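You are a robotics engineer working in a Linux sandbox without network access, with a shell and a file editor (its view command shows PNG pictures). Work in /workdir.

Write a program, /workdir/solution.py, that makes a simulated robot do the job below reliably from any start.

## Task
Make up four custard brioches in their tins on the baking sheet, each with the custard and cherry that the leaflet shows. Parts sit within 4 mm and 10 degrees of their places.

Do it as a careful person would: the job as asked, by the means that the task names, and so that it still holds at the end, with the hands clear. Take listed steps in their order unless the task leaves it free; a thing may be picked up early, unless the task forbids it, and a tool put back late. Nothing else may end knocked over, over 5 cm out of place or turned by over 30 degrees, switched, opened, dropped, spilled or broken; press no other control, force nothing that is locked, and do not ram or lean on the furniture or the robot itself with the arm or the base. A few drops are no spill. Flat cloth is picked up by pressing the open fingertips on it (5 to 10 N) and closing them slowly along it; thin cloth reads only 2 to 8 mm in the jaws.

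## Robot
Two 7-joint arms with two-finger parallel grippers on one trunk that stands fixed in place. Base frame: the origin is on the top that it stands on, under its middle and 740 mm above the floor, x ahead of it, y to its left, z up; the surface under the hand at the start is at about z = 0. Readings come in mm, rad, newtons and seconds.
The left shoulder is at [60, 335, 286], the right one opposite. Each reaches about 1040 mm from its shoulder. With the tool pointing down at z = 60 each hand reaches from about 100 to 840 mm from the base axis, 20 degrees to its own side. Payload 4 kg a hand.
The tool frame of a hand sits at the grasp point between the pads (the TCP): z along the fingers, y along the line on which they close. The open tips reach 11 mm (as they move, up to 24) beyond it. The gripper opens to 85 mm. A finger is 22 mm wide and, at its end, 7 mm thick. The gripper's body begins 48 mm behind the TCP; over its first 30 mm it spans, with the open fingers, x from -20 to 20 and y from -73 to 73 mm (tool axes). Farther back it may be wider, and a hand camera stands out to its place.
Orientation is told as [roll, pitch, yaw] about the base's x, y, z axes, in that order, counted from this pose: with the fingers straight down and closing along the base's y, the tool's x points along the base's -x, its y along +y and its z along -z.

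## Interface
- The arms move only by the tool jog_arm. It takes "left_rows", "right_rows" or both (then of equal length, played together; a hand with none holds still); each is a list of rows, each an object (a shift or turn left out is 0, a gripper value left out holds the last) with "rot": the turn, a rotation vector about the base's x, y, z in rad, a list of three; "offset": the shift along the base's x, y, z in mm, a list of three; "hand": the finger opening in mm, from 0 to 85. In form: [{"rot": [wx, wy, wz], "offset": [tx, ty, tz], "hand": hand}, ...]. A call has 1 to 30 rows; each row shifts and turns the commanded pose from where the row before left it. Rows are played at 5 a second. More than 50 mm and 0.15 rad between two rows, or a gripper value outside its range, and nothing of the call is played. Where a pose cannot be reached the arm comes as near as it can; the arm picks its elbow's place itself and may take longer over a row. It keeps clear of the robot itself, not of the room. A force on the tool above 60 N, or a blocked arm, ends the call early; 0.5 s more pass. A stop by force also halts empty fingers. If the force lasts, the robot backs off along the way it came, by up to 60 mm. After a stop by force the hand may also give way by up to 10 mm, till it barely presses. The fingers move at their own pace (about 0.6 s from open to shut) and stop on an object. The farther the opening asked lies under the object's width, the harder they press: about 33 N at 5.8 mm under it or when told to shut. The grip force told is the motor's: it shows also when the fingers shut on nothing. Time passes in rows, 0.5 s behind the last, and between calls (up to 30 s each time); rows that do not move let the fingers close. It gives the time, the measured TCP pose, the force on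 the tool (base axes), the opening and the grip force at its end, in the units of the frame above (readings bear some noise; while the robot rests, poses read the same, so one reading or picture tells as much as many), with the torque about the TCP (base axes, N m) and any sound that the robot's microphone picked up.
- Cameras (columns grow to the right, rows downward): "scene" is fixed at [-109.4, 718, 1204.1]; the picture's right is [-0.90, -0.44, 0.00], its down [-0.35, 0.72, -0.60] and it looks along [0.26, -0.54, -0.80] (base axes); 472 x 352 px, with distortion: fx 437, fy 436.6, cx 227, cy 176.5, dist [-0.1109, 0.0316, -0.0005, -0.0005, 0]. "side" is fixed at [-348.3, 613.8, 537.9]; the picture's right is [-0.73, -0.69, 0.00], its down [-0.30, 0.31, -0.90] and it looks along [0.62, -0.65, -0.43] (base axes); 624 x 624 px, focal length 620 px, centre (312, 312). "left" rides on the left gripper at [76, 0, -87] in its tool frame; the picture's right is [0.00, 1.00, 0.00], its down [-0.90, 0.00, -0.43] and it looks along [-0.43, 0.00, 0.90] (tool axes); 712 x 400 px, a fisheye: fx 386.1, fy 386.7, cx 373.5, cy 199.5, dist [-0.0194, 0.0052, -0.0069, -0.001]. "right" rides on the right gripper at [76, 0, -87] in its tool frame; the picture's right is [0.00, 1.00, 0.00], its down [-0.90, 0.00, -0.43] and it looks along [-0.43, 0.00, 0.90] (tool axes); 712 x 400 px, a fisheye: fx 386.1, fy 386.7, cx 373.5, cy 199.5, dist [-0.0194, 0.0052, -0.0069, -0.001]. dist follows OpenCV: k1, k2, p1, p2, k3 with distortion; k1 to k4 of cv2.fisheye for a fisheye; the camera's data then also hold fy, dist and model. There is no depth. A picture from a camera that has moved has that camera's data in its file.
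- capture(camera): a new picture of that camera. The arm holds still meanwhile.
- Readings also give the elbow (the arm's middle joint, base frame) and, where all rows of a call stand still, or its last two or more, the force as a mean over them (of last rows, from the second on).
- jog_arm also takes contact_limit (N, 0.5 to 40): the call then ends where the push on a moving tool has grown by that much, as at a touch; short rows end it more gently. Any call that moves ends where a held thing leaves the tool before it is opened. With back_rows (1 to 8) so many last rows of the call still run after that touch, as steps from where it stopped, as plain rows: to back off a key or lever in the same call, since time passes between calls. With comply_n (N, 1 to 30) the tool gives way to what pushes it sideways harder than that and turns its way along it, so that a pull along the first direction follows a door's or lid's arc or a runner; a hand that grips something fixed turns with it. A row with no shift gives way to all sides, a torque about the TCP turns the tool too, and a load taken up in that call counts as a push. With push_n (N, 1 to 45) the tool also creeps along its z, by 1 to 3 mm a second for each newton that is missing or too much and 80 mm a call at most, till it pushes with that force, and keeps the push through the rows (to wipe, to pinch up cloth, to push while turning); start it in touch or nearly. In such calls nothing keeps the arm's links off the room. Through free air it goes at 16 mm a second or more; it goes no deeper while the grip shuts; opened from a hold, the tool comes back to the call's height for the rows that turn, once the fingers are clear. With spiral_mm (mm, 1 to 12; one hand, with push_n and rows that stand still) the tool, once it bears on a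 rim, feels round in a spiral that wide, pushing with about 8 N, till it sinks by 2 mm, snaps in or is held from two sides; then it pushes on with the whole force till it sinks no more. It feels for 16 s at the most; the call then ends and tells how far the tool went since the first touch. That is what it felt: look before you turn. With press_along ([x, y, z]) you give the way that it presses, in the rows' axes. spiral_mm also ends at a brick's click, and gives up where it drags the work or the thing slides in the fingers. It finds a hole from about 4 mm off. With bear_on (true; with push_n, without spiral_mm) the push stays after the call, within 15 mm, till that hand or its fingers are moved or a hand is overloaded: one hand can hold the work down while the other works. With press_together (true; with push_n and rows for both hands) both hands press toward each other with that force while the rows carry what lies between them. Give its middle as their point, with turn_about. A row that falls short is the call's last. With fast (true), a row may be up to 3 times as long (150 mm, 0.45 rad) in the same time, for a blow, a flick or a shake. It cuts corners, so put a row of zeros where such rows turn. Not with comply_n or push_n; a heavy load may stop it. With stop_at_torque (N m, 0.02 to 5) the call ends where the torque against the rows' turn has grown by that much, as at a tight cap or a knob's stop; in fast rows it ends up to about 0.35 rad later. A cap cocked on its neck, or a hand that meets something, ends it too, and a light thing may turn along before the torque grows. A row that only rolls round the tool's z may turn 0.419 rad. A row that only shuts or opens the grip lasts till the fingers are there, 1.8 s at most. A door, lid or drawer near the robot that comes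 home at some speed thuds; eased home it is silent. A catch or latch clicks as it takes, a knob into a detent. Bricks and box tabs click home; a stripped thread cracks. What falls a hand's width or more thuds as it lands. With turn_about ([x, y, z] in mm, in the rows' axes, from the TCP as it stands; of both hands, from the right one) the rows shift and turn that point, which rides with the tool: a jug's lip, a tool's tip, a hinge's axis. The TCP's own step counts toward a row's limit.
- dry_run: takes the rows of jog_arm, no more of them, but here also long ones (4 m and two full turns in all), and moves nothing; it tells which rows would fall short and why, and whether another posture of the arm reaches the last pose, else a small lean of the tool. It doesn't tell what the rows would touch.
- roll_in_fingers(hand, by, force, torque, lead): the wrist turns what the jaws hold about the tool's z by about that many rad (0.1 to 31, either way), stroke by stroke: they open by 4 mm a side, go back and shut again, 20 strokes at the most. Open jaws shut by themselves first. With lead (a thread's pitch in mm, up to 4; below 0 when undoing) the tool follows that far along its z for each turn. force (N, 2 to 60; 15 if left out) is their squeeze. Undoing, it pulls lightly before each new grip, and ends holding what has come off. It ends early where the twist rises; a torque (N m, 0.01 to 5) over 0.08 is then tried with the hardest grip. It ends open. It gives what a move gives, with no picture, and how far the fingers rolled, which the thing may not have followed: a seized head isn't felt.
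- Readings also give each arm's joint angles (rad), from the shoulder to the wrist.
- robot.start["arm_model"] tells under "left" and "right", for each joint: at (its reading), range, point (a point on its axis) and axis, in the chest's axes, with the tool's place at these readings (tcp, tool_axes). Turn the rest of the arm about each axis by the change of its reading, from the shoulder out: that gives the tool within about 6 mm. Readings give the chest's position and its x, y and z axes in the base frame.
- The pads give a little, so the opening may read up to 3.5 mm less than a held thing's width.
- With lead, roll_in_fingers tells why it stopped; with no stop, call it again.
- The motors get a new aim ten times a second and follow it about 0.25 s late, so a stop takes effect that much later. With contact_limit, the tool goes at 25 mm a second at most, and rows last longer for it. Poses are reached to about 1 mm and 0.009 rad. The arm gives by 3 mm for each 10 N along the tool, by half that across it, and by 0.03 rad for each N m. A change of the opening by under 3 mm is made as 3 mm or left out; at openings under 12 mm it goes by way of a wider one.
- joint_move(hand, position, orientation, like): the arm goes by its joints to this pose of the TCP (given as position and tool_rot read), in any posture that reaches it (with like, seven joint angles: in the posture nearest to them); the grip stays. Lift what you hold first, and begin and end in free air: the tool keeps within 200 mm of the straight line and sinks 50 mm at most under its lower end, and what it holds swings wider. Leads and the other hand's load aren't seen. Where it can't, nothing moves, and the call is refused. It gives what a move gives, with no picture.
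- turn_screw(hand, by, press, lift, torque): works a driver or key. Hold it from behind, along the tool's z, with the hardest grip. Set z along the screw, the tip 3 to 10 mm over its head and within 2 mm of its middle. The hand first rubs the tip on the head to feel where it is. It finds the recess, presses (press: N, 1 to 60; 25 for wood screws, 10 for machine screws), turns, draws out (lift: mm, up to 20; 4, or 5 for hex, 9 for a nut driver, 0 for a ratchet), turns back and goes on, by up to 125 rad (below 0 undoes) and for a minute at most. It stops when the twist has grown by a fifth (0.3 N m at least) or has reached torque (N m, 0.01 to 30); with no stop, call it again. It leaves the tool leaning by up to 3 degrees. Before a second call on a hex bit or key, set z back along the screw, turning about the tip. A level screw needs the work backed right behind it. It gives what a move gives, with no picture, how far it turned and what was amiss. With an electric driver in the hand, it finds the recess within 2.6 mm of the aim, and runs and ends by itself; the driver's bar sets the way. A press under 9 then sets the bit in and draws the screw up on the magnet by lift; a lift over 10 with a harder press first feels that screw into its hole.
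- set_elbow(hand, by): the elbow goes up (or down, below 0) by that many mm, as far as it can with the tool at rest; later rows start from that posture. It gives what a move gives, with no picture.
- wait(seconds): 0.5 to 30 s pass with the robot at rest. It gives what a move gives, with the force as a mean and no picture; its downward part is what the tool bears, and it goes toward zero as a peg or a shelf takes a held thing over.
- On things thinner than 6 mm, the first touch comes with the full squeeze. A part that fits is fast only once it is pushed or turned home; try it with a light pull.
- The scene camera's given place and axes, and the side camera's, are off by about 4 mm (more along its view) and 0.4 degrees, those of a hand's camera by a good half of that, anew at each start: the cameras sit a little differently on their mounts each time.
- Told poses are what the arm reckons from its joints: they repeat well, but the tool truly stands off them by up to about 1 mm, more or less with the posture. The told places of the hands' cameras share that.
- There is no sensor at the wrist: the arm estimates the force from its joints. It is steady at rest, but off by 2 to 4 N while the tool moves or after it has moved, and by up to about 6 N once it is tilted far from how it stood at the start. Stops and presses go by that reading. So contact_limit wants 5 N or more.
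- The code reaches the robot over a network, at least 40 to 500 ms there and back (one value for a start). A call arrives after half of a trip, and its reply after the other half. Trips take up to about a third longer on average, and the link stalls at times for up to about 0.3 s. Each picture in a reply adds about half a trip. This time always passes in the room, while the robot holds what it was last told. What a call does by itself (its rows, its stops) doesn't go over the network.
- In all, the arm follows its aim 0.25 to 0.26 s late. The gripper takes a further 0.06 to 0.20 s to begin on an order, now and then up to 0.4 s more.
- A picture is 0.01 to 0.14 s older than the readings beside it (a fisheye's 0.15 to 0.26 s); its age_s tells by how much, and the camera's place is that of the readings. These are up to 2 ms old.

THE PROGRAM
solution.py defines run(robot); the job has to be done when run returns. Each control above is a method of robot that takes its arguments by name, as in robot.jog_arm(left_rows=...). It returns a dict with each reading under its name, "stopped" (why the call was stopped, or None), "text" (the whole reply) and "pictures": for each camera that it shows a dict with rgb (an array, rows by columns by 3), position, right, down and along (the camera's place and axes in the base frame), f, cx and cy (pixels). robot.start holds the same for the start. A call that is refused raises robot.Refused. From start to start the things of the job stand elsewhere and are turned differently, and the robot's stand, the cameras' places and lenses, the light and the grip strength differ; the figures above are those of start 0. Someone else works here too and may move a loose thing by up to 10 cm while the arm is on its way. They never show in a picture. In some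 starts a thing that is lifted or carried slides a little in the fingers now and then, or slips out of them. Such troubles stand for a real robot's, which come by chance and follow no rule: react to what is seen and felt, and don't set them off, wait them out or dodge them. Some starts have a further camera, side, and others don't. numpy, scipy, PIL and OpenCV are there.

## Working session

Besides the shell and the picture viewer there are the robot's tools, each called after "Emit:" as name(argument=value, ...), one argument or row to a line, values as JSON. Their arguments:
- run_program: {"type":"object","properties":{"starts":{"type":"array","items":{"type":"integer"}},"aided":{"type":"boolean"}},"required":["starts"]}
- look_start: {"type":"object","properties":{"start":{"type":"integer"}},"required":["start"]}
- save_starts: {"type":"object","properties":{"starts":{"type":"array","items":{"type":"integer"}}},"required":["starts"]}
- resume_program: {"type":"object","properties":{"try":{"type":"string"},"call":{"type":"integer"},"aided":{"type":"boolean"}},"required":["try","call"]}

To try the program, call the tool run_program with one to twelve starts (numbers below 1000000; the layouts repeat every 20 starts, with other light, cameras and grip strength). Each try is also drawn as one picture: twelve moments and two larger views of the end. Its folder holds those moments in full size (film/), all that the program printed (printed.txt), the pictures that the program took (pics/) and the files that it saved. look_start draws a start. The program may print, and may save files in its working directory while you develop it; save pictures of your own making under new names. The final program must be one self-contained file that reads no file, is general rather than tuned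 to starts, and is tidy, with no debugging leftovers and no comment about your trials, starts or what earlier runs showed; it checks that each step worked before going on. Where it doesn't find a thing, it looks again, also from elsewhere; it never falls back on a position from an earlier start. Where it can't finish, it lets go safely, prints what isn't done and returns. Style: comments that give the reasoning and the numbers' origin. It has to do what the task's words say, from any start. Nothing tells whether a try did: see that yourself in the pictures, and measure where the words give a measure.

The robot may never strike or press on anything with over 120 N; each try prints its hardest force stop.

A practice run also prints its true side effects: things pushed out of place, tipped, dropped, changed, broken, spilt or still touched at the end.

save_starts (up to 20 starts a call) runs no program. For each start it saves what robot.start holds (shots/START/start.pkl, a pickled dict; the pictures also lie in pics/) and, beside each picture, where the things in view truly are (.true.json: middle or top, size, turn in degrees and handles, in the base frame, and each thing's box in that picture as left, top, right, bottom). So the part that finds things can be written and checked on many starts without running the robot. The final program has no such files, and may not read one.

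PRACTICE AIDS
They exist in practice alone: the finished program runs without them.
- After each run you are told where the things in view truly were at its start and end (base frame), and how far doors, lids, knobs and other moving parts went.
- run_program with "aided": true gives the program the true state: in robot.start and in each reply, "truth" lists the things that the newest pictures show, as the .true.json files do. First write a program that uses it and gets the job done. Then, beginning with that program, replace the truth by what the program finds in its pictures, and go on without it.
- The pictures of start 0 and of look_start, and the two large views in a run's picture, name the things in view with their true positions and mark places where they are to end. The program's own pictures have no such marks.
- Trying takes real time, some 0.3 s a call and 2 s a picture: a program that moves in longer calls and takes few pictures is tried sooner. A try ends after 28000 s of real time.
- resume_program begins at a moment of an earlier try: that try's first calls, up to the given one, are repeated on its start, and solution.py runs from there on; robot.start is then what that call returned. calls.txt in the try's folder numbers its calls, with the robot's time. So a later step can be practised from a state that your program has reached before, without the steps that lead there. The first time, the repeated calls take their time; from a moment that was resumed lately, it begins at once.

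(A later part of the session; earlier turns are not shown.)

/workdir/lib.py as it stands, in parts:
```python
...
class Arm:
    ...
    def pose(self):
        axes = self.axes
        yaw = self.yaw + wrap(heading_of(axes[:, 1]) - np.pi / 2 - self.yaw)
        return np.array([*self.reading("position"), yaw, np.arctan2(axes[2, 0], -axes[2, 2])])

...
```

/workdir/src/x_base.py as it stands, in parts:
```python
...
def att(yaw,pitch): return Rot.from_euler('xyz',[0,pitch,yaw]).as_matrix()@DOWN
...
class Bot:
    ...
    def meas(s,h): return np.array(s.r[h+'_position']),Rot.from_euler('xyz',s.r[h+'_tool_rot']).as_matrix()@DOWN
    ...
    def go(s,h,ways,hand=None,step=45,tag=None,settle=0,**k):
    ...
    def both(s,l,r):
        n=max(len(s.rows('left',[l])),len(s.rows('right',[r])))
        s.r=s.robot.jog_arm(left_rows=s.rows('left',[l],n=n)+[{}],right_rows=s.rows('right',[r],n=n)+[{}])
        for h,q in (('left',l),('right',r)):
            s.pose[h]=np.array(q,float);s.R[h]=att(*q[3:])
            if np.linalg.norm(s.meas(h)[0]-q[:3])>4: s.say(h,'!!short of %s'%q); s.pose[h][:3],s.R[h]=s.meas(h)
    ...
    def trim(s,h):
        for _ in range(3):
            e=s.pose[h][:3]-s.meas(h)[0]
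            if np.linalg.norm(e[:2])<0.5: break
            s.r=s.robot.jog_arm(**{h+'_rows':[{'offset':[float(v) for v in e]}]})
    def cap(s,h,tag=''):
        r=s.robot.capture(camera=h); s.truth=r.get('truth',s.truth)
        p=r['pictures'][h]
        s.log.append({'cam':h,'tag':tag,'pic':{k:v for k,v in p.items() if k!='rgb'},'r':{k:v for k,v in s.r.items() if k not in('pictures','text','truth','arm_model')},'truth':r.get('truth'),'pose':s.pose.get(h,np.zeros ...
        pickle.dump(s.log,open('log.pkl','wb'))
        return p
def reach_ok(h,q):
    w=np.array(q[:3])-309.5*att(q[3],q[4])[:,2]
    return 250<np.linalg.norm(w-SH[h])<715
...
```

Emit:
run_program(
  starts=[200,201,202,205],
  aided=true,
)

```text
start 200: the program ran to its end; ended at 271 s after 185 calls; force stops 0; side effects: bb cherry0 broken; picture: runs/009_start200/film.png
truly, at the start (base frame, mm): ringed baking sheet middle [345.0, -100.0, 19.0], turned -90.0 degrees; silver fluted tin middle [165.0, 40.0, 19.0], turned -173.0 degrees; hollowed dough ball middle [185.0, 147.0, 32.0], turned 7.0 degrees; set vanilla custard middle [465.0, -245.0, 23.0], turned -80.0 degrees; red candied cherry middle [300.0, -280.0, 21.0], turned -90.0 degrees; silver fluted tin middle [270.0, 357.0, 25.0], turned -177.0 degrees; hollowed dough ball middle [476.0, 275.0, 32.0], turned -16.0 degrees; set vanilla custard middle [470.0, -344.0, 23.0], turned -46.0 degrees; red candied cherry middle [240.0, -345.0, 21.0], turned -90.0 degrees; black fluted tin middle [385.0, 245.0, 25.0], turned 153.0 degrees; hollowed dough ball middle [461.0, -552.0, 32.0], turned 157.0 degrees; set chocolate custard middle [348.0, -417.0, 23.0], turned -135.0 degrees; green candied cherry middle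 [240.0, -280.0, 21.0], turned -90.0 degrees; black fluted tin middle [505.0, 180.0, 25.0], turned -53.0 degrees; hollowed dough ball middle [276.0, -401.0, 32.0], turned -122.0 degrees; set chocolate custard middle [368.0, -354.0, 23.0], turned 28.0 degrees
truly, at the end (base frame, mm): ringed baking sheet middle [345.0, -100.0, 19.0], turned -90.0 degrees; silver fluted tin middle [164.0, 40.0, 19.0], turned -172.0 degrees; hollowed dough ball middle [185.0, 147.0, 32.0], turned 7.0 degrees; set vanilla custard middle [374.0, -244.0, 23.0], turned -86.0 degrees; red candied cherry middle [300.0, -280.0, 21.0], turned -90.0 degrees; silver fluted tin middle [270.0, 357.0, 25.0], turned -177.0 degrees; hollowed dough ball middle [476.0, 274.0, 32.0], turned -15.0 degrees; set vanilla custard middle [470.0, -344.0, 23.0], turned -46.0 degrees; red candied cherry middle [240.0, -344.0, 21.0], turned -90.0 degrees; black fluted tin middle [385.0, 245.0, 25.0], turned 153.0 degrees; hollowed dough ball middle [461.0, -552.0, 32.0], turned 157.0 degrees; set chocolate custard middle [348.0, -417.0, 23.0], turned -135.0 degrees; green candied cherry middle [240.0, -280.0, 21.0], turned -90.0 degrees; black fluted tin middle [505.0, 180.0, 25.0], turned -53.0 degrees; hollowed dough ball middle [276.0, -401.0, 32.0], turned -122.0 degrees; set chocolate custard middle [368.0, -355.0, 23.0], turned 28.0 degrees

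start 201: the program ran to its end; ended at 280 s after 162 calls; force stops 0; side effects: bb custard1 broken; bb cherry1 broken; picture: runs/009_start201/film.png
truly, at the start (base frame, mm): ringed baking sheet middle [331.0, -94.0, 19.0], turned -91.0 degrees; silver fluted tin middle [176.0, 214.0, 25.0], turned 11.0 degrees; hollowed dough ball middle [474.0, 155.0, 32.0], turned 97.0 degrees; set vanilla custard middle [488.0, -65.0, 23.0], turned -7.0 degrees; red candied cherry middle [283.0, -273.0, 21.0], turned -91.0 degrees; silver fluted tin middle [419.0, 353.0, 25.0], turned -58.0 degrees; hollowed dough ball middle [317.0, 307.0, 32.0], turned -109.0 degrees; set vanilla custard middle [235.0, -408.0, 23.0], turned -110.0 degrees; red candied cherry middle [222.0, -337.0, 21.0], turned -91.0 degrees; black fluted tin middle [201.0, 327.0, 25.0], turned -89.0 degrees; hollowed dough ball middle [484.0, -435.0, 32.0], turned 56.0 degrees; set chocolate custard middle [361.0, -341.0, 23.0], turned -114.0 degrees; green candied cherry middle [223.0, -272.0, 21.0], turned -91.0 degrees; black fluted tin middle [522.0, 236.0, 20.0], turned -38.0 degrees; hollowed dough ball middle [312.0, -472.0, 32.0], turned 37.0 degrees; set chocolate custard middle [287.0, -584.0, 13.0], turned -175.0 degrees
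truly, at the end (base frame, mm): ringed baking sheet middle [331.0, -94.0, 19.0], turned -91.0 degrees; silver fluted tin middle [176.0, 214.0, 25.0], turned 11.0 degrees; hollowed dough ball middle [474.0, 155.0, 32.0], turned 99.0 degrees; set vanilla custard middle [488.0, -65.0, 23.0], turned -7.0 degrees; red candied cherry middle [283.0, -273.0, 21.0], turned -91.0 degrees; silver fluted tin middle [419.0, 353.0, 25.0], turned -58.0 degrees; hollowed dough ball middle [317.0, 306.0, 32.0], turned -105.0 degrees; set vanilla custard middle [235.0, -408.0, 23.0], turned -110.0 degrees; red candied cherry middle [222.0, -337.0, 21.0], turned -91.0 degrees; black fluted tin middle [201.0, 327.0, 25.0], turned -89.0 degrees; hollowed dough ball middle [484.0, -435.0, 32.0], turned 56.0 degrees; set chocolate custard middle [360.0, -341.0, 23.0], turned -113.0 degrees; green candied cherry middle [223.0, -272.0, 21.0], turned -91.0 degrees; black fluted tin middle [522.0, 236.0, 20.0], turned -38.0 degrees; hollowed dough ball middle [312.0, -472.0, 32.0], turned 37.0 degrees; set chocolate custard middle [287.0, -584.0, 13.0], turned -175.0 degrees

start 202: the program ran to its end; ended at 172 s after 119 calls; force stops 0; side effects: none; picture: runs/009_start202/film.png
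truly, at the start (base frame, mm): ringed baking sheet middle [345.0, -100.0, 19.0], turned -90.0 degrees; silver fluted tin middle [249.0, 268.0, 25.0], turned -27.0 degrees; hollowed dough ball middle [366.0, 386.0, 22.0], turned 118.0 degrees; set vanilla custard middle [490.0, -73.0, 23.0], turned -18.0 degrees; red candied cherry middle [300.0, -280.0, 21.0], turned -90.0 degrees; silver fluted tin middle [167.0, -39.0, 19.0], turned 109.0 degrees; hollowed dough ball middle [498.0, 194.0, 32.0], turned -6.0 degrees; set vanilla custard middle [509.0, -375.0, 23.0], turned 72.0 degrees; red candied cherry middle [240.0, -345.0, 21.0], turned -90.0 degrees; black fluted tin middle [237.0, 85.0, 25.0], turned -62.0 degrees; hollowed dough ball middle [303.0, -547.0, 32.0], turned -107.0 degrees; set chocolate custard middle [372.0, -331.0, 23.0], turned -131.0 degrees; green candied cherry middle [240.0, -280.0, 21.0], turned -90.0 degrees; black fluted tin middle [397.0, 275.0, 25.0], turned 139.0 degrees; hollowed dough ball middle [220.0, -494.0, 32.0], turned -79.0 degrees; set chocolate custard middle [183.0, -305.0, 23.0], turned 46.0 degrees
truly, at the end (base frame, mm): ringed baking sheet middle [345.0, -100.0, 19.0], turned -90.0 degrees; silver fluted tin middle [249.0, 268.0, 25.0], turned -27.0 degrees; hollowed dough ball middle [366.0, 386.0, 22.0], turned 118.0 degrees; set vanilla custard middle [490.0, -73.0, 23.0], turned -18.0 degrees; red candied cherry middle [300.0, -280.0, 21.0], turned -90.0 degrees; silver fluted tin middle [166.0, -39.0, 19.0], turned 109.0 degrees; hollowed dough ball middle [498.0, 194.0, 32.0], turned -6.0 degrees; set vanilla custard middle [509.0, -375.0, 23.0], turned 72.0 degrees; red candied cherry middle [205.0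, -413.0, 20.0], turned -143.0 degrees; black fluted tin middle [237.0, 85.0, 25.0], turned -62.0 degrees; hollowed dough ball middle [303.0, -546.0, 32.0], turned -105.0 degrees; set chocolate custard middle [372.0, -332.0, 23.0], turned -130.0 degrees; green candied cherry middle [240.0, -280.0, 21.0], turned -90.0 degrees; black fluted tin middle [397.0, 275.0, 25.0], turned 139.0 degrees; hollowed dough ball middle [220.0, -494.0, 32.0], turned -79.0 degrees; set chocolate custard middle [183.0, -305.0, 23.0], turned 46.0 degrees
!!short of [ 2.279e+02 -3.770e+02  4.018e+01  0.000e+00  2.500e-01] right [228.4, -377.6, 44.2] [-0.014, 0.255, -0.004] None 111.3 w 46.0 f 3.5 [-0.4, -2.6, 16.3] []

start 205: the program ran to its end; ended at 277 s after 188 calls; force stops 0; side effects: bb cherry1 broken; bb custard2 broken; bb custard3 broken; picture: runs/009_start205/film.png
truly, at the start (base frame, mm): ringed baking sheet middle [329.0, -25.0, 19.0], turned -90.0 degrees; silver fluted tin middle [187.0, 175.0, 25.0], turned -164.0 degrees; hollowed dough ball middle [295.0, 412.0, 32.0], turned -174.0 degrees; set vanilla custard middle [450.0, -169.0, 23.0], turned -71.0 degrees; red candied cherry middle [285.0, -205.0, 21.0], turned -90.0 degrees; silver fluted tin middle [177.0, -22.0, 25.0], turned -178.0 degrees; hollowed dough ball middle [178.0, 335.0, 32.0], turned 122.0 degrees; set vanilla custard middle [241.0, -498.0, 11.0], turned 176.0 degrees; red candied cherry middle [225.0, -270.0, 21.0], turned -90.0 degrees; black fluted tin middle [228.0, 257.0, 25.0], turned -4.0 degrees; hollowed dough ball middle [403.0, -479.0, 32.0], turned 151.0 degrees; set chocolate custard middle [307.0, -431.0, 23.0], turned 5.0 degrees; green candied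 cherry middle [225.0, -205.0, 21.0], turned -90.0 degrees; black fluted tin middle [378.0, 317.0, 25.0], turned 71.0 degrees; hollowed dough ball middle [416.0, -338.0, 32.0], turned -150.0 degrees; set chocolate custard middle [454.0, -410.0, 23.0], turned 99.0 degrees
truly, at the end (base frame, mm): ringed baking sheet middle [329.0, -25.0, 19.0], turned -90.0 degrees; silver fluted tin middle [187.0, 175.0, 25.0], turned -164.0 degrees; hollowed dough ball middle [295.0, 413.0, 32.0], turned -170.0 degrees; set vanilla custard middle [450.0, -170.0, 23.0], turned -73.0 degrees; red candied cherry middle [285.0, -205.0, 21.0], turned -90.0 degrees; silver fluted tin middle [177.0, -22.0, 25.0], turned -178.0 degrees; hollowed dough ball middle [178.0, 335.0, 32.0], turned 122.0 degrees; set vanilla custard middle [241.0, -498.0, 11.0], turned 176.0 degrees; red candied cherry middle [225.0, -270.0, 21.0], turned -90.0 degrees; black fluted tin middle [228.0, 257.0, 25.0], turned -4.0 degrees; hollowed dough ball middle [403.0, -479.0, 32.0], turned 151.0 degrees; set chocolate custard middle [307.0, -431.0, 23.0], turned 6.0 degrees; green candied cherry middle [225.0, -205.0, 21.0], turned -90.0 degrees; black fluted tin middle [378.0, 317.0, 25.0], turned 71.0 degrees; hollowed dough ball middle [416.0, -338.0, 32.0], turned -150.0 degrees; set chocolate custard middle [454.0, -410.0, 23.0], turned 101.0 degrees
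```

```bash
cd /workdir && for s in 200 201 205 202; do echo == $s; python3 - <<EOF
import re
cur=None;row=[]
for l in open('runs/009_start$s/log.txt'):
    key,rep,rest=l.split(' ',2)
    a=eval(rest.replace(') (','),('))
    if rep=='0': print(); print('%-9s'%key,end=' ')
    print('%.1f/%.1f%s>%.1f/%.1f'%(a[0][0],a[0][1],'S' if a[0][3] else '',a[1][0],a[1][1]),end='  ')
print()
EOF
done
```

```text
== 200

vanilla   22.0/0.0>22.0/0.1  22.0/0.1>22.0/0.1  22.0/0.0>22.0/0.0  22.0/0.1>22.0/0.1  22.0/0.0>22.0/0.1  22.0/0.0>22.0/0.1  
vanilla   23.2/2.5>23.2/2.4  23.2/3.2>23.2/2.8  23.2/3.0>23.2/3.4  23.2/3.3>23.2/3.8  23.2/3.2>23.2/3.0  23.2/3.6>23.2/3.7  
chocolate 23.2/3.2>23.2/3.7  23.2/3.7>23.2/3.4  23.2/3.6>23.2/4.0  23.2/4.2>23.2/3.6  23.2/3.5>23.2/3.5  23.2/3.7>23.2/3.8  
chocolate 23.2/3.6>23.2/3.9  23.2/3.5>23.2/4.3  23.2/4.1>23.2/3.8  23.2/3.3>23.2/3.8  23.2/3.7>23.2/4.0  23.2/2.8>23.2/3.4  
dough     44.1/2.2>44.1/2.9  44.1/2.6>44.1/2.6  43.2/2.9>43.2/3.4  44.1/2.5>44.1/2.5  44.1/2.3>44.1/2.2  38.3/17.5>44.1/2.0  
red       15.9/0.1S>15.9/0.1  15.9/0.0>15.9/0.0  15.9/0.0>15.9/0.1  15.9/0.0>15.9/0.1  15.9/0.0>15.9/0.1  15.9/0.0>15.9/0.0  
red       18.0/5.3>18.0/4.5  18.0/4.1>18.0/4.3  18.3/4.1>18.3/4.6  18.3/3.2>18.3/4.0  18.3/3.9>18.3/3.3  18.3/3.8>18.3/3.6  
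green     18.3/4.0>18.3/3.7  18.3/3.8>18.3/3.5  18.3/4.0>18.3/4.2  18.3/4.0>18.3/3.4  18.0/4.2>18.0/4.4  18.0/5.0>18.0/4.7  
== 201

vanilla   22.3/0.0S>22.3/0.2  22.9/0.7>22.9/0.9  22.0/1.4>22.0/0.9  22.3/0.6>22.3/1.2  22.3/0.5>22.3/0.4  22.9/1.0>22.9/1.3  
chocolate 23.2/3.0>23.2/2.8  23.2/3.4>23.2/3.8  23.2/3.3>23.2/3.2  23.2/3.2>23.2/2.8  23.2/2.9>23.2/3.7  22.3/4.3>22.3/4.4  
dough     43.2/2.9>43.2/3.3  44.8/1.9S>44.5/0.6  43.9/1.9S>43.9/0.9  45.5/0.4S>43.9/1.9  45.2/0.1S>43.2/2.0  43.9/1.6>43.9/1.5  
dough     45.2/0.1S>44.5/1.7  43.2/1.7>43.6/2.0  43.2/1.9>43.2/1.7  43.2/1.2>43.6/1.6  43.6/1.3>43.6/1.6  43.2/1.8>43.2/1.8  
red       17.6/3.2S>17.6/3.7  17.6/3.8>17.6/3.6  17.6/3.2>17.6/3.5  17.6/3.8>17.6/3.9  17.6/3.5>17.6/3.7  17.6/3.5>17.6/3.3  
red       18.0/4.8>18.0/4.5  18.0/3.6>18.0/3.8  18.0/3.5>18.0/3.3  18.0/3.5>18.0/3.8  18.0/3.2>18.0/3.3  16.0/0.1>16.0/0.1  
green     18.0/2.0S>18.0/2.1  18.0/3.3>18.0/2.8  17.6/3.3>17.6/3.5  17.6/3.6>17.6/3.8  17.6/3.5>17.6/3.1  17.6/3.4>17.6/3.9  
== 205

vanilla   22.0/5.6>22.0/6.9  22.8/3.7>22.8/3.9  22.8/3.4>22.8/3.5  22.8/3.0>22.8/4.0  22.8/3.8>22.8/2.9  22.8/3.3>22.8/3.1  
vanilla   21.6/0.0>21.6/0.1  21.6/0.1>21.6/0.0  21.6/0.0>21.6/0.1  21.6/0.1>21.6/0.0  21.6/0.1>21.6/0.1  21.6/0.0>21.6/0.0  
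chocolate 23.2/4.0>23.2/4.2  23.2/3.7>23.2/4.1  21.6/0.1S>22.0/0.5  22.0/0.8>22.0/0.1  22.4/0.0>22.4/0.1  22.4/0.4>22.4/0.3  
chocolate 22.0/6.2>22.0/6.6  23.2/3.3>23.2/4.3  22.0/6.5>22.0/6.8  22.0/1.1S>22.0/1.0  22.0/0.3>22.0/1.0  22.8/0.2>22.8/0.9  
dough     42.4/5.2>42.4/5.7  42.0/5.6>42.0/6.0  42.8/4.8>42.8/5.3  44.0/3.2>44.0/3.5  42.8/4.8>42.8/5.2  43.2/8.1S>44.0/2.2  
red       16.8/2.1S>16.8/1.9  17.2/0.8>17.2/1.0  17.2/0.6>17.2/0.4  16.8/2.1>16.8/2.0  17.2/0.8>17.2/1.2  17.2/0.4>17.2/0.8  
red       17.6/1.2S>16.8/0.0  16.8/0.1>16.8/0.1  16.8/0.0>16.8/0.0  16.8/0.1>16.8/0.0  16.8/0.1>16.8/0.0  16.8/0.1>16.8/0.0  
green     17.2/1.1S>16.8/0.7  16.8/0.2>16.8/0.3  16.8/0.5>16.8/0.7  16.8/0.3>16.8/0.3  16.8/0.0>16.8/0.1  16.8/0.5>16.8/0.2  
== 202

chocolate 22.4/4.6>22.4/4.1  23.1/3.0>23.1/2.9  22.8/3.5>22.8/2.4  22.4/3.6>22.4/3.1  23.1/2.4>23.1/2.7  23.1/3.0>23.1/2.5  
dough     44.5/2.1>44.5/2.1  43.9/2.1>44.5/2.1  43.9/1.8>43.9/2.5  43.2/2.4>43.6/2.9  43.6/2.9>43.6/2.6  43.9/2.2>43.9/2.5  
red       17.9/4.2>17.9/4.0  17.9/3.7>17.9/3.5  18.5/3.5>18.5/3.5  18.5/3.3>18.5/3.0  18.5/3.0>18.5/3.4  16.8/0.8S>16.8/0.5  
red       16.0/0.0>16.0/0.1  16.0/0.0>16.0/0.0  16.0/0.1>16.0/0.1  16.0/0.0>16.0/0.1  16.0/0.0>16.0/0.0  16.0/0.1>16.0/0.1  
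green     17.9/4.0>17.9/4.1  18.5/2.7>18.5/3.3  18.5/2.7>18.5/3.1  18.5/3.2>18.5/3.5  18.5/3.2>18.5/3.2  18.5/3.6>18.5/2.8  
```

```bash
cd /workdir && cat > src/x_grip3.py <<'EOF'
PARK={'left':[330,480,260,0,0],'right':[330,-540,260,0,0]}
def run(robot):
    b=Bot(robot); out=open('log.txt','w')
    T=[t for t in b.truth if t['tilt']<5 and 'sheet' not in t['name'] and 'tin' not in t['name']]
    b.both(PARK['left'],PARK['right'])
    def J(h,rows):
        t0=b.r['time_s']; b.r=r=robot.jog_arm(**{h+'_rows':rows})
        return '%.1f/%.1f%s(%.1f)'%(r[h+'_grip_width'],r[h+'_grip_force'],'S' if r['stopped'] else '',r['time_s']-t0)
    def W(h):
        b.r=r=robot.wait(seconds=0.5); return '>%.1f/%.1f'%(r[h+'_grip_width'],r[h+'_grip_force'])
    h='right'
    print('small',end=' ',file=out)
    for d in (0.5,1,1.4,1.8,2.2,2.6,3,3.5,4.5,6):
        J(h,[{'hand':40.0}]);J(h,[{'hand':30.0},{}]); print(d,J(h,[{'hand':30.0-d}])+W(h),end='  ',file=out)
    print('\nfree',end=' ',file=out)
    for rep in range(24):
        J(h,[{'hand':44.0},{}]); print(J(h,[{'hand':17.5,'offset':[0,0,1.0*(-1)**rep]}])+W(h),end='  ',file=out)
    print('\nfree still',end=' ',file=out)
    for rep in range(16):
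        J(h,[{'hand':44.0},{}]); print(J(h,[{'hand':17.5}]),end='  ',file=out)
    plan={'vanilla':(51,[23.5]),'chocolate':(51,[24.2]),'dough':(74,[45]),'red':(44,[18.2]),'green':(44,[17.6])}
    for key,(op,seq) in plan.items():
        for t in [t for t in T if key in t['name'].split()][:2]:
            x,y,z=t['centre']; h='left' if y>-50 else 'right'
            gz={'dough':57.3,'red':40.8,'green':40.8}.get(key,47.4)
            ps=[p for p in np.arange(0,0.8,0.05) if reach_ok(h,[x,y,gz,0,p])]
            if not ps or x>480 or x<215: continue
            pitch=ps[0]; back=-att(0,pitch)[:,2]
            def P(dz): return [*(np.array([x,y,z])+back*(gz-z)+[0,0,dz]),0,pitch]
            b.go(h,[[*b.pose[h][:2],160,0,0],P(110),P(45)],hand=op,settle=1); b.cap(h,'hover')
            u=min([u for u in b.truth if u['name']==t['name']],key=lambda u:np.linalg.norm(np.subtract(u['centre'],t['centre'])))
            if np.linalg.norm(np.subtract(u['centre'],t['centre']))<3:
                b.go(h,[P(45),P(0)],step=15);b.trim(h)
                print('\n'+key,seq,end=' ',file=out)
                for rep in range(10):
                    print(J(h,[{'hand':float(w)} for w in seq]),end='  ',file=out,flush=True)
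                    W(h);J(h,[{'hand':float(op)},{}])
            b.pose[h][:3],b.R[h]=b.meas(h)
            b.go(h,[P(100),PARK[h]])
    print(file=out,flush=True)
EOF
cat src/x_base.py src/x_grip3.py > solution.py
```

```text
(no output)
```

Emit:
run_program(
  starts=[200,201,205],
  aided=true,
)

```text
start 200: the program ran to its end; ended at 493 s after 392 calls; force stops 0; side effects: bb custard1 broken; picture: runs/010_start200/film.png
truly, at the start (base frame, mm): ringed baking sheet middle [345.0, -100.0, 19.0], turned -90.0 degrees; silver fluted tin middle [165.0, 40.0, 19.0], turned -173.0 degrees; hollowed dough ball middle [185.0, 147.0, 32.0], turned 7.0 degrees; set vanilla custard middle [465.0, -245.0, 23.0], turned -80.0 degrees; red candied cherry middle [300.0, -280.0, 21.0], turned -90.0 degrees; silver fluted tin middle [270.0, 357.0, 25.0], turned -177.0 degrees; hollowed dough ball middle [476.0, 275.0, 32.0], turned -16.0 degrees; set vanilla custard middle [470.0, -344.0, 23.0], turned -46.0 degrees; red candied cherry middle [240.0, -345.0, 21.0], turned -90.0 degrees; black fluted tin middle [385.0, 245.0, 25.0], turned 153.0 degrees; hollowed dough ball middle [461.0, -552.0, 32.0], turned 157.0 degrees; set chocolate custard middle [348.0, -417.0, 23.0], turned -135.0 degrees; green candied cherry middle [240.0, -280.0, 21.0], turned -90.0 degrees; black fluted tin middle [505.0, 180.0, 25.0], turned -53.0 degrees; hollowed dough ball middle [276.0, -401.0, 32.0], turned -122.0 degrees; set chocolate custard middle [368.0, -354.0, 23.0], turned 28.0 degrees
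truly, at the end (base frame, mm): ringed baking sheet middle [345.0, -100.0, 19.0], turned -90.0 degrees; silver fluted tin middle [165.0, 40.0, 19.0], turned -173.0 degrees; hollowed dough ball middle [185.0, 147.0, 32.0], turned 7.0 degrees; set vanilla custard middle [465.0, -245.0, 23.0], turned -79.0 degrees; red candied cherry middle [300.0, -280.0, 21.0], turned -90.0 degrees; silver fluted tin middle [270.0, 357.0, 25.0], turned -177.0 degrees; hollowed dough ball middle [477.0, 275.0, 32.0], turned -15.0 degrees; set vanilla custard middle [470.0, -345.0, 23.0], turned -46.0 degrees; red candied cherry middle [240.0, -345.0, 21.0], turned -90.0 degrees; black fluted tin middle [385.0, 245.0, 25.0], turned 153.0 degrees; hollowed dough ball middle [461.0, -552.0, 32.0], turned 157.0 degrees; set chocolate custard middle [348.0, -416.0, 23.0], turned -135.0 degrees; green candied cherry middle [240.0, -280.0, 21.0], turned -90.0 degrees; black fluted tin middle [505.0, 180.0, 25.0], turned -53.0 degrees; hollowed dough ball middle [276.0, -401.0, 32.0], turned -122.0 degrees; set chocolate custard middle [393.0, -450.0, 23.0], turned 31.0 degrees

start 201: the program ran to its end; ended at 573 s after 394 calls; force stops 0; side effects: none; picture: runs/010_start201/film.png
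truly, at the start (base frame, mm): ringed baking sheet middle [331.0, -94.0, 19.0], turned -91.0 degrees; silver fluted tin middle [176.0, 214.0, 25.0], turned 11.0 degrees; hollowed dough ball middle [474.0, 155.0, 32.0], turned 97.0 degrees; set vanilla custard middle [488.0, -65.0, 23.0], turned -7.0 degrees; red candied cherry middle [283.0, -273.0, 21.0], turned -91.0 degrees; silver fluted tin middle [419.0, 353.0, 25.0], turned -58.0 degrees; hollowed dough ball middle [317.0, 307.0, 32.0], turned -109.0 degrees; set vanilla custard middle [235.0, -408.0, 23.0], turned -110.0 degrees; red candied cherry middle [222.0, -337.0, 21.0], turned -91.0 degrees; black fluted tin middle [201.0, 327.0, 25.0], turned -89.0 degrees; hollowed dough ball middle [484.0, -435.0, 32.0], turned 56.0 degrees; set chocolate custard middle [361.0, -341.0, 23.0], turned -114.0 degrees; green candied cherry middle [223.0, -272.0, 21.0], turned -91.0 degrees; black fluted tin middle [522.0, 236.0, 20.0], turned -38.0 degrees; hollowed dough ball middle [312.0, -472.0, 32.0], turned 37.0 degrees; set chocolate custard middle [287.0, -584.0, 13.0], turned -175.0 degrees
truly, at the end (base frame, mm): ringed baking sheet middle [331.0, -94.0, 19.0], turned -91.0 degrees; silver fluted tin middle [176.0, 214.0, 25.0], turned 11.0 degrees; hollowed dough ball middle [474.0, 154.0, 32.0], turned 98.0 degrees; set vanilla custard middle [488.0, -65.0, 23.0], turned -7.0 degrees; red candied cherry middle [283.0, -273.0, 21.0], turned -91.0 degrees; silver fluted tin middle [419.0, 353.0, 25.0], turned -58.0 degrees; hollowed dough ball middle [317.0, 307.0, 32.0], turned -105.0 degrees; set vanilla custard middle [235.0, -408.0, 23.0], turned -110.0 degrees; red candied cherry middle [221.0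, -337.0, 21.0], turned -91.0 degrees; black fluted tin middle [201.0, 327.0, 25.0], turned -89.0 degrees; hollowed dough ball middle [484.0, -435.0, 32.0], turned 56.0 degrees; set chocolate custard middle [360.0, -341.0, 23.0], turned -113.0 degrees; green candied cherry middle [223.0, -271.0, 21.0], turned -91.0 degrees; black fluted tin middle [522.0, 236.0, 20.0], turned -38.0 degrees; hollowed dough ball middle [312.0, -472.0, 32.0], turned 37.0 degrees; set chocolate custard middle [287.0, -584.0, 13.0], turned -175.0 degrees

start 205: the program ran to its end; ended at 536 s after 434 calls; force stops 0; side effects: none; picture: runs/010_start205/film.png
truly, at the start (base frame, mm): ringed baking sheet middle [329.0, -25.0, 19.0], turned -90.0 degrees; silver fluted tin middle [187.0, 175.0, 25.0], turned -164.0 degrees; hollowed dough ball middle [295.0, 412.0, 32.0], turned -174.0 degrees; set vanilla custard middle [450.0, -169.0, 23.0], turned -71.0 degrees; red candied cherry middle [285.0, -205.0, 21.0], turned -90.0 degrees; silver fluted tin middle [177.0, -22.0, 25.0], turned -178.0 degrees; hollowed dough ball middle [178.0, 335.0, 32.0], turned 122.0 degrees; set vanilla custard middle [241.0, -498.0, 11.0], turned 176.0 degrees; red candied cherry middle [225.0, -270.0, 21.0], turned -90.0 degrees; black fluted tin middle [228.0, 257.0, 25.0], turned -4.0 degrees; hollowed dough ball middle [403.0, -479.0, 32.0], turned 151.0 degrees; set chocolate custard middle [307.0, -431.0, 23.0], turned 5.0 degrees; green candied cherry middle [225.0, -205.0, 21.0], turned -90.0 degrees; black fluted tin middle [378.0, 317.0, 25.0], turned 71.0 degrees; hollowed dough ball middle [416.0, -338.0, 32.0], turned -150.0 degrees; set chocolate custard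 middle [454.0, -410.0, 23.0], turned 99.0 degrees
truly, at the end (base frame, mm): ringed baking sheet middle [329.0, -25.0, 19.0], turned -90.0 degrees; silver fluted tin middle [187.0, 175.0, 25.0], turned -164.0 degrees; hollowed dough ball middle [295.0, 412.0, 32.0], turned -169.0 degrees; set vanilla custard middle [450.0, -170.0, 23.0], turned -72.0 degrees; red candied cherry middle [285.0, -205.0, 21.0], turned -90.0 degrees; silver fluted tin middle [177.0, -22.0, 25.0], turned -178.0 degrees; hollowed dough ball middle [178.0, 335.0, 32.0], turned 122.0 degrees; set vanilla custard middle [241.0, -498.0, 11.0], turned 176.0 degrees; red candied cherry middle [225.0, -270.0, 21.0], turned -90.0 degrees; black fluted tin middle [228.0, 257.0, 25.0], turned -4.0 degrees; hollowed dough ball middle [403.0, -479.0, 32.0], turned 151.0 degrees; set chocolate custard middle [307.0, -431.0, 23.0], turned 6.0 degrees; green candied cherry middle [225.0, -205.0, 21.0], turned -90.0 degrees; black fluted tin middle [378.0, 317.0, 25.0], turned 71.0 degrees; hollowed dough ball middle [416.0, -338.0, 32.0], turned -150.0 degrees; set chocolate custard middle [454.0, -410.0, 23.0], turned 99.0 degrees
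```

```bash
cd /workdir && for s in 200 201 205; do echo == $s; cat runs/010_start$s/log.txt; done
```

```text
== 200
small 0.5 30.4/0.0(0.7)>30.4/0.0  1 30.4/0.0(0.8)>30.4/0.0  1.4 27.5/0.0(1.2)>27.5/0.0  1.8 27.5/0.0(1.3)>27.5/0.0  2.2 27.5/0.0(1.3)>27.5/0.0  2.6 27.5/0.0(1.3)>27.5/0.1  3 27.5/0.1(1.3)>27.5/0.1  3.5 26.4/0.1(1.3)>26.4/0.0  4.5 25.5/0.1(1.0)>25.5/0.1  6 24.4/0.1(1.0)>24.4/0.0  
free 17.7/0.1(1.0)>17.7/0.1  17.7/0.0(1.3)>17.7/0.1  17.7/0.1(1.3)>17.7/0.1  17.7/0.0(1.3)>17.7/0.0  17.7/0.1(1.1)>17.7/0.1  17.7/0.0(1.3)>17.7/0.1  17.7/0.0(1.0)>17.7/0.2  17.7/0.0(1.3)>17.7/0.1  17.7/0.0(1.2)>17.7/0.0  17.7/0.1(1.3)>17.7/0.1  17.7/0.0(1.1)>17.7/0.0  17.7/0.0(1.3)>17.7/0.1  17.7/0.1(1.2)>17.7/0.1  17.7/0.1(1.2)>17.7/0.0  17.7/0.0(1.2)>17.7/0.0  17.7/0.1(1.3)>17.7/0.1  17.7/0.0(1.0)>17.7/0.1  17.7/0.0(1.3)>17.7/0.0  17.7/0.0(1.2)>17.7/0.1  17.1/0.1(1.2)>17.7/0.1  17.1/0.1(1.0)>17.1/0.0  17.1/0.0(1.3)>17.1/0.0  17.1/0.2(1.2)>17.1/0.2  17.7/0.1(1.3)>17.7/0.0  
free still 17.7/0.0(1.2)  17.7/0.1(1.2)  17.7/0.0(1.2)  17.7/0.1(1.0)  17.7/0.0(1.2)  17.1/0.0(1.2)  17.1/0.1(1.2)  17.1/0.0(1.0)  17.1/0.1(1.2)  17.1/0.1(1.2)  17.1/0.0(1.2)  17.1/0.0(1.2)  17.1/0.1(1.2)  17.1/0.0(1.2)  17.1/0.1(1.2)  17.1/0.2(1.2)  
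vanilla [23.5] 24.1/1.9(1.2)  19.1/20.9(1.1)  23.2/0.1(1.2)  23.2/0.0(1.2)  23.2/0.0(1.2)  23.2/0.0(1.2)  23.2/0.1(1.1)  23.2/0.0(1.2)  23.2/0.1(1.0)  23.2/0.1(1.1)  
vanilla [23.5] 24.1/2.0(1.2)  24.1/2.1S(1.9)  23.5/0.0S(2.2)  23.5/0.1(1.2)  23.5/0.3(1.2)  23.5/0.1(1.2)  23.5/0.1(1.2)  23.5/0.0(1.2)  23.5/0.1(1.2)  23.5/0.0(1.1)  
chocolate [24.2] 24.1/0.0S(1.8)  24.1/0.2(1.2)  24.1/0.1(1.2)  24.1/0.1(1.2)  24.1/0.0(1.4)  24.1/0.1(1.2)  24.1/0.0(1.4)  24.1/0.0(0.9)  24.1/0.0(1.2)  24.1/0.1(1.0)  
dough [45] 45.5/0.5S(2.0)  44.4/2.4(1.4)  46.1/2.2S(1.8)  44.4/2.1(1.4)  45.5/1.2(1.0)  44.1/2.9(1.3)  45.2/1.3(1.2)  45.5/0.9(1.2)  44.4/2.4(1.0)  45.5/1.3(1.2)  
red [18.2] 18.8/0.8(1.2)  18.8/0.7(1.2)  18.8/0.8(1.2)  18.3/1.9(1.2)  18.8/0.7(1.0)  18.8/0.9(1.2)  18.8/0.3(1.2)  18.3/1.7(1.2)  18.8/0.8(1.0)  18.8/0.3(1.2)  
red [18.2] 18.8/0.0(1.2)  18.3/1.8(1.2)  18.8/1.1(1.2)  18.8/0.6(1.1)  18.8/0.4(1.2)  18.3/1.1(1.2)  18.8/1.0(0.9)  18.8/0.9(1.0)  18.8/0.3(1.2)  18.3/1.5(1.2)  
green [17.6] 18.3/2.7(1.0)  18.3/1.9(1.2)  18.3/2.2(1.2)  18.8/0.9(1.0)  18.3/2.7(1.0)  18.0/6.9(1.0)  18.3/2.7(1.2)  18.3/1.3(1.2)  18.3/2.5(1.2)  18.8/1.6(1.0)  
== 201
small 0.5 29.5/0.1(1.0)>29.5/0.0  1 29.5/0.1(1.0)>29.5/0.0  1.4 29.5/0.1(1.1)>29.5/0.1  1.8 29.5/0.2(1.0)>29.5/0.1  2.2 26.8/0.0(1.0)>26.8/0.0  2.6 26.8/0.1(1.6)>26.8/0.1  3 26.8/0.1(1.6)>26.8/0.1  3.5 26.8/0.2(1.5)>26.8/0.0  4.5 25.6/0.1(1.2)>25.6/0.0  6 23.6/0.0(1.2)>23.6/0.1  
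free 17.6/0.0(1.4)>17.6/0.1  17.6/0.0(1.4)>17.6/0.1  17.6/0.0(1.4)>17.6/0.0  17.6/0.1(1.2)>17.6/0.0  17.6/0.0(1.4)>17.6/0.1  17.6/0.0(1.2)>17.6/0.0  17.6/0.1(1.4)>17.6/0.0  17.6/0.1(1.4)>17.6/0.2  17.6/0.1(1.4)>17.6/0.1  17.6/0.0(1.2)>17.6/0.1  17.6/0.1(1.4)>17.6/0.1  17.6/0.0(1.2)>17.6/0.0  17.6/0.1(1.4)>17.6/0.0  17.6/0.1(1.2)>17.6/0.0  17.6/0.1(1.4)>17.6/0.1  17.6/0.0(1.2)>17.6/0.2  17.6/0.1(1.4)>17.6/0.0  17.6/0.0(1.4)>17.6/0.0  17.6/0.0(1.2)>17.6/0.0  17.6/0.1(1.4)>17.6/0.1  17.6/0.1(1.4)>17.6/0.0  17.6/0.1(1.4)>17.6/0.0  17.6/0.1(1.4)>17.6/0.0  17.6/0.1(1.2)>17.6/0.1  
free still 17.6/0.0(1.4)  17.6/0.0(1.3)  17.6/0.1(1.2)  17.6/0.1(1.4)  17.6/0.0(1.4)  17.6/0.1(1.4)  17.6/0.1(1.2)  17.6/0.1(1.4)  17.6/0.1(1.5)  17.6/0.0(1.2)  17.6/0.0(1.4)  17.6/0.1(1.4)  17.6/0.1(1.2)  17.6/0.0(1.2)  17.6/0.1(1.4)  17.6/0.1(1.4)  
vanilla [23.5] 23.9/0.0S(1.9)  23.9/0.1(1.3)  23.9/0.0(1.2)  23.9/0.1(1.5)  23.9/0.1(1.2)  23.9/0.1(1.5)  23.9/0.1(1.4)  23.9/0.1(1.3)  23.9/0.2(1.2)  23.9/0.0(1.5)  
chocolate [24.2] 24.5/0.8(1.4)  20.3/18.8(1.2)  24.5/0.1(1.4)  24.5/0.0(1.4)  24.5/0.2(1.4)  24.5/0.1(1.2)  24.5/0.0(1.4)  24.5/0.1(1.4)  24.5/0.1(1.4)  24.5/0.1(1.2)  
dough [45] 44.5/1.9(1.6)  44.8/2.1(1.4)  45.2/1.8(1.4)  45.5/1.5(1.4)  44.8/2.3(1.2)  45.2/1.7(1.6)  45.5/2.0(1.2)  44.8/1.8(1.4)  44.5/1.8(1.6)  44.8/1.5(1.6)  
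dough [45] 45.2/2.0(1.4)  54.7/0.1S(2.0)  44.5/1.6(1.6)  45.2/0.1(1.9)  44.5/1.4(1.7)  43.6/1.1(1.6)  45.2/1.6(1.3)  45.5/1.0(1.4)  43.9/2.1(1.6)  45.2/1.4(1.4)  
red [18.2] 18.7/0.3(1.4)  18.7/0.1(1.2)  18.4/1.9(1.4)  18.7/1.1(1.2)  18.7/0.7(1.4)  18.7/0.1(1.4)  18.7/0.5(1.4)  18.4/0.6(1.4)  18.7/0.4(1.4)  18.7/0.3(1.4)  
red [18.2] 18.7/0.8(1.5)  18.7/0.4(1.4)  18.4/1.4(1.9)  18.7/0.3(1.2)  18.7/0.5(1.5)  18.7/0.3(1.4)  18.4/1.3(1.5)  18.7/0.7(1.2)  18.7/0.1(1.5)  18.7/0.2(1.4)  
green [17.6] 18.4/1.2(1.8)  18.4/2.5(1.4)  18.4/1.2(1.4)  18.4/2.0(1.4)  18.4/1.0(1.4)  18.4/1.9(1.4)  18.4/1.2(1.4)  18.4/2.2(1.2)  18.4/1.0(1.4)  18.4/2.0(1.4)  
== 205
small 0.5 30.4/0.0(0.8)>30.4/0.0  1 30.4/0.2(0.9)>30.4/0.1  1.4 27.6/0.0(1.3)>27.6/0.1  1.8 27.6/0.1(1.2)>27.6/0.1  2.2 27.6/0.0(1.2)>27.6/0.1  2.6 27.6/0.0(1.2)>27.6/0.1  3 26.4/0.0(1.3)>26.4/0.0  3.5 26.4/0.1(1.3)>26.4/0.0  4.5 25.6/0.1(1.0)>25.6/0.1  6 23.6/0.1(1.1)>23.6/0.1  
free 17.6/0.1(1.2)>17.6/0.1  17.6/0.0(1.3)>17.6/0.1  17.6/0.1(1.1)>17.6/0.1  17.6/0.1(1.3)>17.6/0.1  17.6/0.0(1.2)>17.6/0.0  17.6/0.1(1.3)>17.6/0.0  17.6/0.1(0.9)>17.6/0.0  17.6/0.0(1.3)>17.6/0.1  17.6/0.0(1.3)>17.6/0.0  17.6/0.1(1.3)>17.6/0.0  17.6/0.1(1.3)>17.6/0.0  17.6/0.1(1.3)>17.6/0.0  17.6/0.1(1.2)>17.6/0.0  17.6/0.0(1.3)>17.6/0.2  17.6/0.1(1.1)>17.6/0.0  17.6/0.1(1.3)>17.6/0.0  17.6/0.1(1.0)>17.6/0.0  17.6/0.0(0.8)>17.6/0.1  17.6/0.0(1.3)>17.6/0.1  17.6/0.1(1.3)>17.6/0.0  17.6/0.1(1.3)>17.6/0.0  17.6/0.1(1.3)>17.6/0.0  17.6/0.0(1.4)>17.6/0.0  17.6/0.1(1.3)>17.6/0.1  
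free still 17.6/0.0(0.9)  17.6/0.1(1.0)  17.6/0.0(1.0)  17.6/0.0(1.0)  17.6/0.0(1.2)  17.6/0.0(1.0)  17.6/0.1(1.2)  17.6/0.0(1.1)  17.6/0.1(1.2)  17.6/0.0(1.0)  17.6/0.1(0.9)  17.6/0.0(1.0)  17.6/0.1(1.4)  17.6/0.2(1.1)  17.6/0.0(1.0)  17.6/0.1(0.9)  
vanilla [23.5] 23.6/0.1S(1.8)  23.6/0.1(1.1)  23.6/0.0(1.0)  23.6/0.1(1.0)  23.6/0.0(1.2)  23.6/0.0(1.0)  23.6/0.1(1.2)  23.6/0.1(1.0)  23.6/0.0(1.2)  23.6/0.1(1.2)  
vanilla [23.5] 23.6/0.1(1.4)  23.6/0.0(1.2)  23.6/0.0(1.0)  23.6/0.1(1.0)  23.6/0.1(1.0)  23.6/0.1(1.2)  23.6/0.1(1.0)  23.6/0.1(1.0)  23.6/0.0(1.2)  23.6/0.0(1.2)  
chocolate [24.2] 23.6/2.9(1.3)  23.6/3.0(1.0)  23.6/3.1(1.4)  24.0/0.0S(1.8)  24.0/0.1(1.1)  24.0/0.0(1.2)  24.0/0.0(1.0)  24.0/0.1(1.2)  24.0/0.0(1.2)  24.0/0.0(1.0)  
chocolate [24.2] 24.4/0.9(1.0)  23.2/3.2(0.9)  24.8/1.0(1.2)  23.6/2.7(1.4)  24.8/1.0(1.0)  23.2/3.3(1.4)  24.4/1.5(1.0)  24.8/1.1(1.2)  23.2/2.8(1.5)  24.4/1.4(1.0)  
dough [45] 44.8/2.1(1.4)  46.0/1.2S(1.7)  45.2/2.1(1.4)  44.8/2.5(1.4)  45.2/1.6(1.2)  44.8/2.7(1.2)  45.6/0.7S(1.6)  44.8/2.2(1.4)  45.6/1.3(1.2)  46.0/1.7S(1.7)  
red [18.2] 18.8/0.1(1.1)  18.8/0.3(1.4)  18.8/0.6(1.2)  18.4/1.2(1.0)  18.8/0.9(1.2)  18.8/1.1(1.2)  18.8/0.2(1.2)  18.4/1.5(1.1)  18.8/0.4(1.2)  18.8/0.2(1.2)  
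red [18.2] 18.8/0.6(1.0)  18.8/0.0(1.0)  18.4/2.2(1.0)  18.8/0.9(1.2)  18.8/0.7(1.2)  18.8/0.4(1.2)  18.4/1.7(1.2)  18.8/0.9(1.0)  18.8/0.6(1.2)  18.8/0.0(1.2)  
green [17.6] 18.4/1.8(1.2)  18.4/2.7(1.2)  18.8/1.1(1.2)  18.4/2.5(1.0)  18.8/0.8(1.1)  18.4/2.4(1.2)  18.8/1.2(1.2)  18.4/1.9(1.2)  18.8/0.9(1.2)  18.4/1.4(1.1)  
```

```bash
cd /workdir
cat > src/x_grip4.py <<'EOF'
PARK={'left':[330,480,260,0,0],'right':[330,-540,260,0,0]}
def run(robot):
    b=Bot(robot); out=open('log.txt','w')
    def P_(*a,**k): print(*a,file=out,flush=True,**k)
    T=[t for t in b.truth if t['tilt']<5 and 'sheet' not in t['name'] and 215<t['centre'][0]<480]
    b.both(PARK['left'],PARK['right'])
    def J(h,rows,**k):
        t0=b.r['time_s']; b.r=r=robot.jog_arm(**{h+'_rows':rows},**k)
        return '%.1f/%.1f%s(%.1f)'%(r[h+'_grip_width'],r[h+'_grip_force'],'S' if r['stopped'] else '',r['time_s']-t0)
    def W(h,s=0.5):
        b.r=r=robot.wait(seconds=s); return '>%.1f/%.1f'%(r[h+'_grip_width'],r[h+'_grip_force'])
    P_(list(robot.dry_run(left_rows=[{}]).keys()))
    for key in ('tin','dough'):
        for t in [t for t in T if key in t['name'].split()]:
            x,y,z=t['centre']; h='left' if y>-50 else 'right'
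            gz={'dough':57.3,'tin':47}[key]
            ps=[p for p in np.arange(0,0.8,0.05) if reach_ok(h,[x,y,gz,0,p])]
            pitch=ps[0]; back=-att(0,pitch)[:,2]
            def P(dz): return [*(np.array([x,y,z])+back*(gz-z)+[0,0,dz]),0,pitch]
            b.go(h,[[*b.pose[h][:2],160,0,0],P(110),P(45)],hand=80,settle=1); b.cap(h,'hover')
            u=min([u for u in b.truth if u['name']==t['name']],key=lambda u:np.linalg.norm(np.subtract(u['centre'],t['centre'])))
            ok=np.linalg.norm(np.subtract(u['centre'],t['centre']))<3
            if ok:
                b.go(h,[P(45),P(0)],step=15);b.trim(h)
                if key=='tin':
                    for _ in range(2): P_('tin first',J(h,[{'hand':52.0}]),W(h)); w0=b.r[h+'_grip_width']; J(h,[{'hand':80.0}])
                    for start in (80,w0+3.6):
                        for d in (-1,-0.5,0,0.4,0.8,1.2,1.6,2.2,3):
                            P_('tin from %.0f ask %.1f'%(start,w0-d),end=': ')
                            for rep in range(4):
                                J(h,[{'hand':72.0}]); J(h,[{'hand':float(start)}]); P_(J(h,[{'hand':float(w0-d)}])+W(h),end='  ')
                            P_()
                else:
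                    for ask in (47,46,45,44,43,42,41,40):
                        for start in (74,50.5):
                            P_('dough from %.0f ask %.1f'%(start,ask),end=': ')
                            for rep in range(4):
                                J(h,[{'hand':66.0}]); J(h,[{'hand':float(start)}]); P_(J(h,[{'hand':float(ask)}])+W(h),end='  ')
                            P_()
                J(h,[{'hand':80.0}])
            b.pose[h][:3],b.R[h]=b.meas(h)
            b.go(h,[P(100),PARK[h]])
            if ok: break
EOF
cat src/x_base.py src/x_grip4.py > solution.py
```

```text
(no output)
```

Emit:
run_program(
  starts=[201,205],
  aided=true,
)

```text
start 201: the program ran to its end; ended at 761 s after 568 calls; force stops 0; side effects: bb ball0 broken; picture: runs/011_start201/film.png
truly, at the start (base frame, mm): ringed baking sheet middle [331.0, -94.0, 19.0], turned -91.0 degrees; silver fluted tin middle [176.0, 214.0, 25.0], turned 11.0 degrees; hollowed dough ball middle [474.0, 155.0, 32.0], turned 97.0 degrees; set vanilla custard middle [488.0, -65.0, 23.0], turned -7.0 degrees; red candied cherry middle [283.0, -273.0, 21.0], turned -91.0 degrees; silver fluted tin middle [419.0, 353.0, 25.0], turned -58.0 degrees; hollowed dough ball middle [317.0, 307.0, 32.0], turned -109.0 degrees; set vanilla custard middle [235.0, -408.0, 23.0], turned -110.0 degrees; red candied cherry middle [222.0, -337.0, 21.0], turned -91.0 degrees; black fluted tin middle [201.0, 327.0, 25.0], turned -89.0 degrees; hollowed dough ball middle [484.0, -435.0, 32.0], turned 56.0 degrees; set chocolate custard middle [361.0, -341.0, 23.0], turned -114.0 degrees; green candied cherry middle [223.0, -272.0, 21.0], turned -91.0 degrees; black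 fluted tin middle [522.0, 236.0, 20.0], turned -38.0 degrees; hollowed dough ball middle [312.0, -472.0, 32.0], turned 37.0 degrees; set chocolate custard middle [287.0, -584.0, 13.0], turned -175.0 degrees
truly, at the end (base frame, mm): ringed baking sheet middle [331.0, -94.0, 19.0], turned -91.0 degrees; silver fluted tin middle [176.0, 214.0, 25.0], turned 11.0 degrees; hollowed dough ball middle [476.0, 154.0, 32.0], turned 105.0 degrees; set vanilla custard middle [488.0, -65.0, 23.0], turned -7.0 degrees; red candied cherry middle [283.0, -273.0, 21.0], turned -91.0 degrees; silver fluted tin middle [419.0, 354.0, 25.0], turned -57.0 degrees; hollowed dough ball middle [317.0, 307.0, 32.0], turned -109.0 degrees; set vanilla custard middle [235.0, -408.0, 23.0], turned -110.0 degrees; red candied cherry middle [222.0, -337.0, 21.0], turned -91.0 degrees; black fluted tin middle [201.0, 327.0, 25.0], turned -89.0 degrees; hollowed dough ball middle [484.0, -435.0, 32.0], turned 56.0 degrees; set chocolate custard middle [361.0, -341.0, 23.0], turned -114.0 degrees; green candied cherry middle [223.0, -272.0, 21.0], turned -91.0 degrees; black fluted tin middle [522.0, 236.0, 20.0], turned -38.0 degrees; hollowed dough ball middle [312.0, -472.0, 32.0], turned 37.0 degrees; set chocolate custard middle [287.0, -584.0, 13.0], turned -175.0 degrees

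start 205: the program ran to its end; ended at 636 s after 568 calls; force stops 0; side effects: none; picture: runs/011_start205/film.png
truly, at the start (base frame, mm): ringed baking sheet middle [329.0, -25.0, 19.0], turned -90.0 degrees; silver fluted tin middle [187.0, 175.0, 25.0], turned -164.0 degrees; hollowed dough ball middle [295.0, 412.0, 32.0], turned -174.0 degrees; set vanilla custard middle [450.0, -169.0, 23.0], turned -71.0 degrees; red candied cherry middle [285.0, -205.0, 21.0], turned -90.0 degrees; silver fluted tin middle [177.0, -22.0, 25.0], turned -178.0 degrees; hollowed dough ball middle [178.0, 335.0, 32.0], turned 122.0 degrees; set vanilla custard middle [241.0, -498.0, 11.0], turned 176.0 degrees; red candied cherry middle [225.0, -270.0, 21.0], turned -90.0 degrees; black fluted tin middle [228.0, 257.0, 25.0], turned -4.0 degrees; hollowed dough ball middle [403.0, -479.0, 32.0], turned 151.0 degrees; set chocolate custard middle [307.0, -431.0, 23.0], turned 5.0 degrees; green candied cherry middle [225.0, -205.0, 21.0], turned -90.0 degrees; black fluted tin middle [378.0, 317.0, 25.0], turned 71.0 degrees; hollowed dough ball middle [416.0, -338.0, 32.0], turned -150.0 degrees; set chocolate custard middle [454.0, -410.0, 23.0], turned 99.0 degrees
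truly, at the end (base frame, mm): ringed baking sheet middle [329.0, -25.0, 19.0], turned -90.0 degrees; silver fluted tin middle [187.0, 175.0, 25.0], turned -164.0 degrees; hollowed dough ball middle [295.0, 410.0, 32.0], turned -166.0 degrees; set vanilla custard middle [450.0, -169.0, 23.0], turned -71.0 degrees; red candied cherry middle [285.0, -205.0, 21.0], turned -90.0 degrees; silver fluted tin middle [177.0, -22.0, 25.0], turned -178.0 degrees; hollowed dough ball middle [178.0, 335.0, 32.0], turned 122.0 degrees; set vanilla custard middle [241.0, -498.0, 11.0], turned 176.0 degrees; red candied cherry middle [225.0, -270.0, 21.0], turned -90.0 degrees; black fluted tin middle [227.0, 257.0, 25.0], turned -5.0 degrees; hollowed dough ball middle [403.0, -479.0, 32.0], turned 151.0 degrees; set chocolate custard middle [307.0, -431.0, 23.0], turned 5.0 degrees; green candied cherry middle [225.0, -205.0, 21.0], turned -90.0 degrees; black fluted tin middle [378.0, 317.0, 25.0], turned 71.0 degrees; hollowed dough ball middle [416.0, -338.0, 32.0], turned -150.0 degrees; set chocolate custard middle [454.0, -410.0, 23.0], turned 99.0 degrees
```

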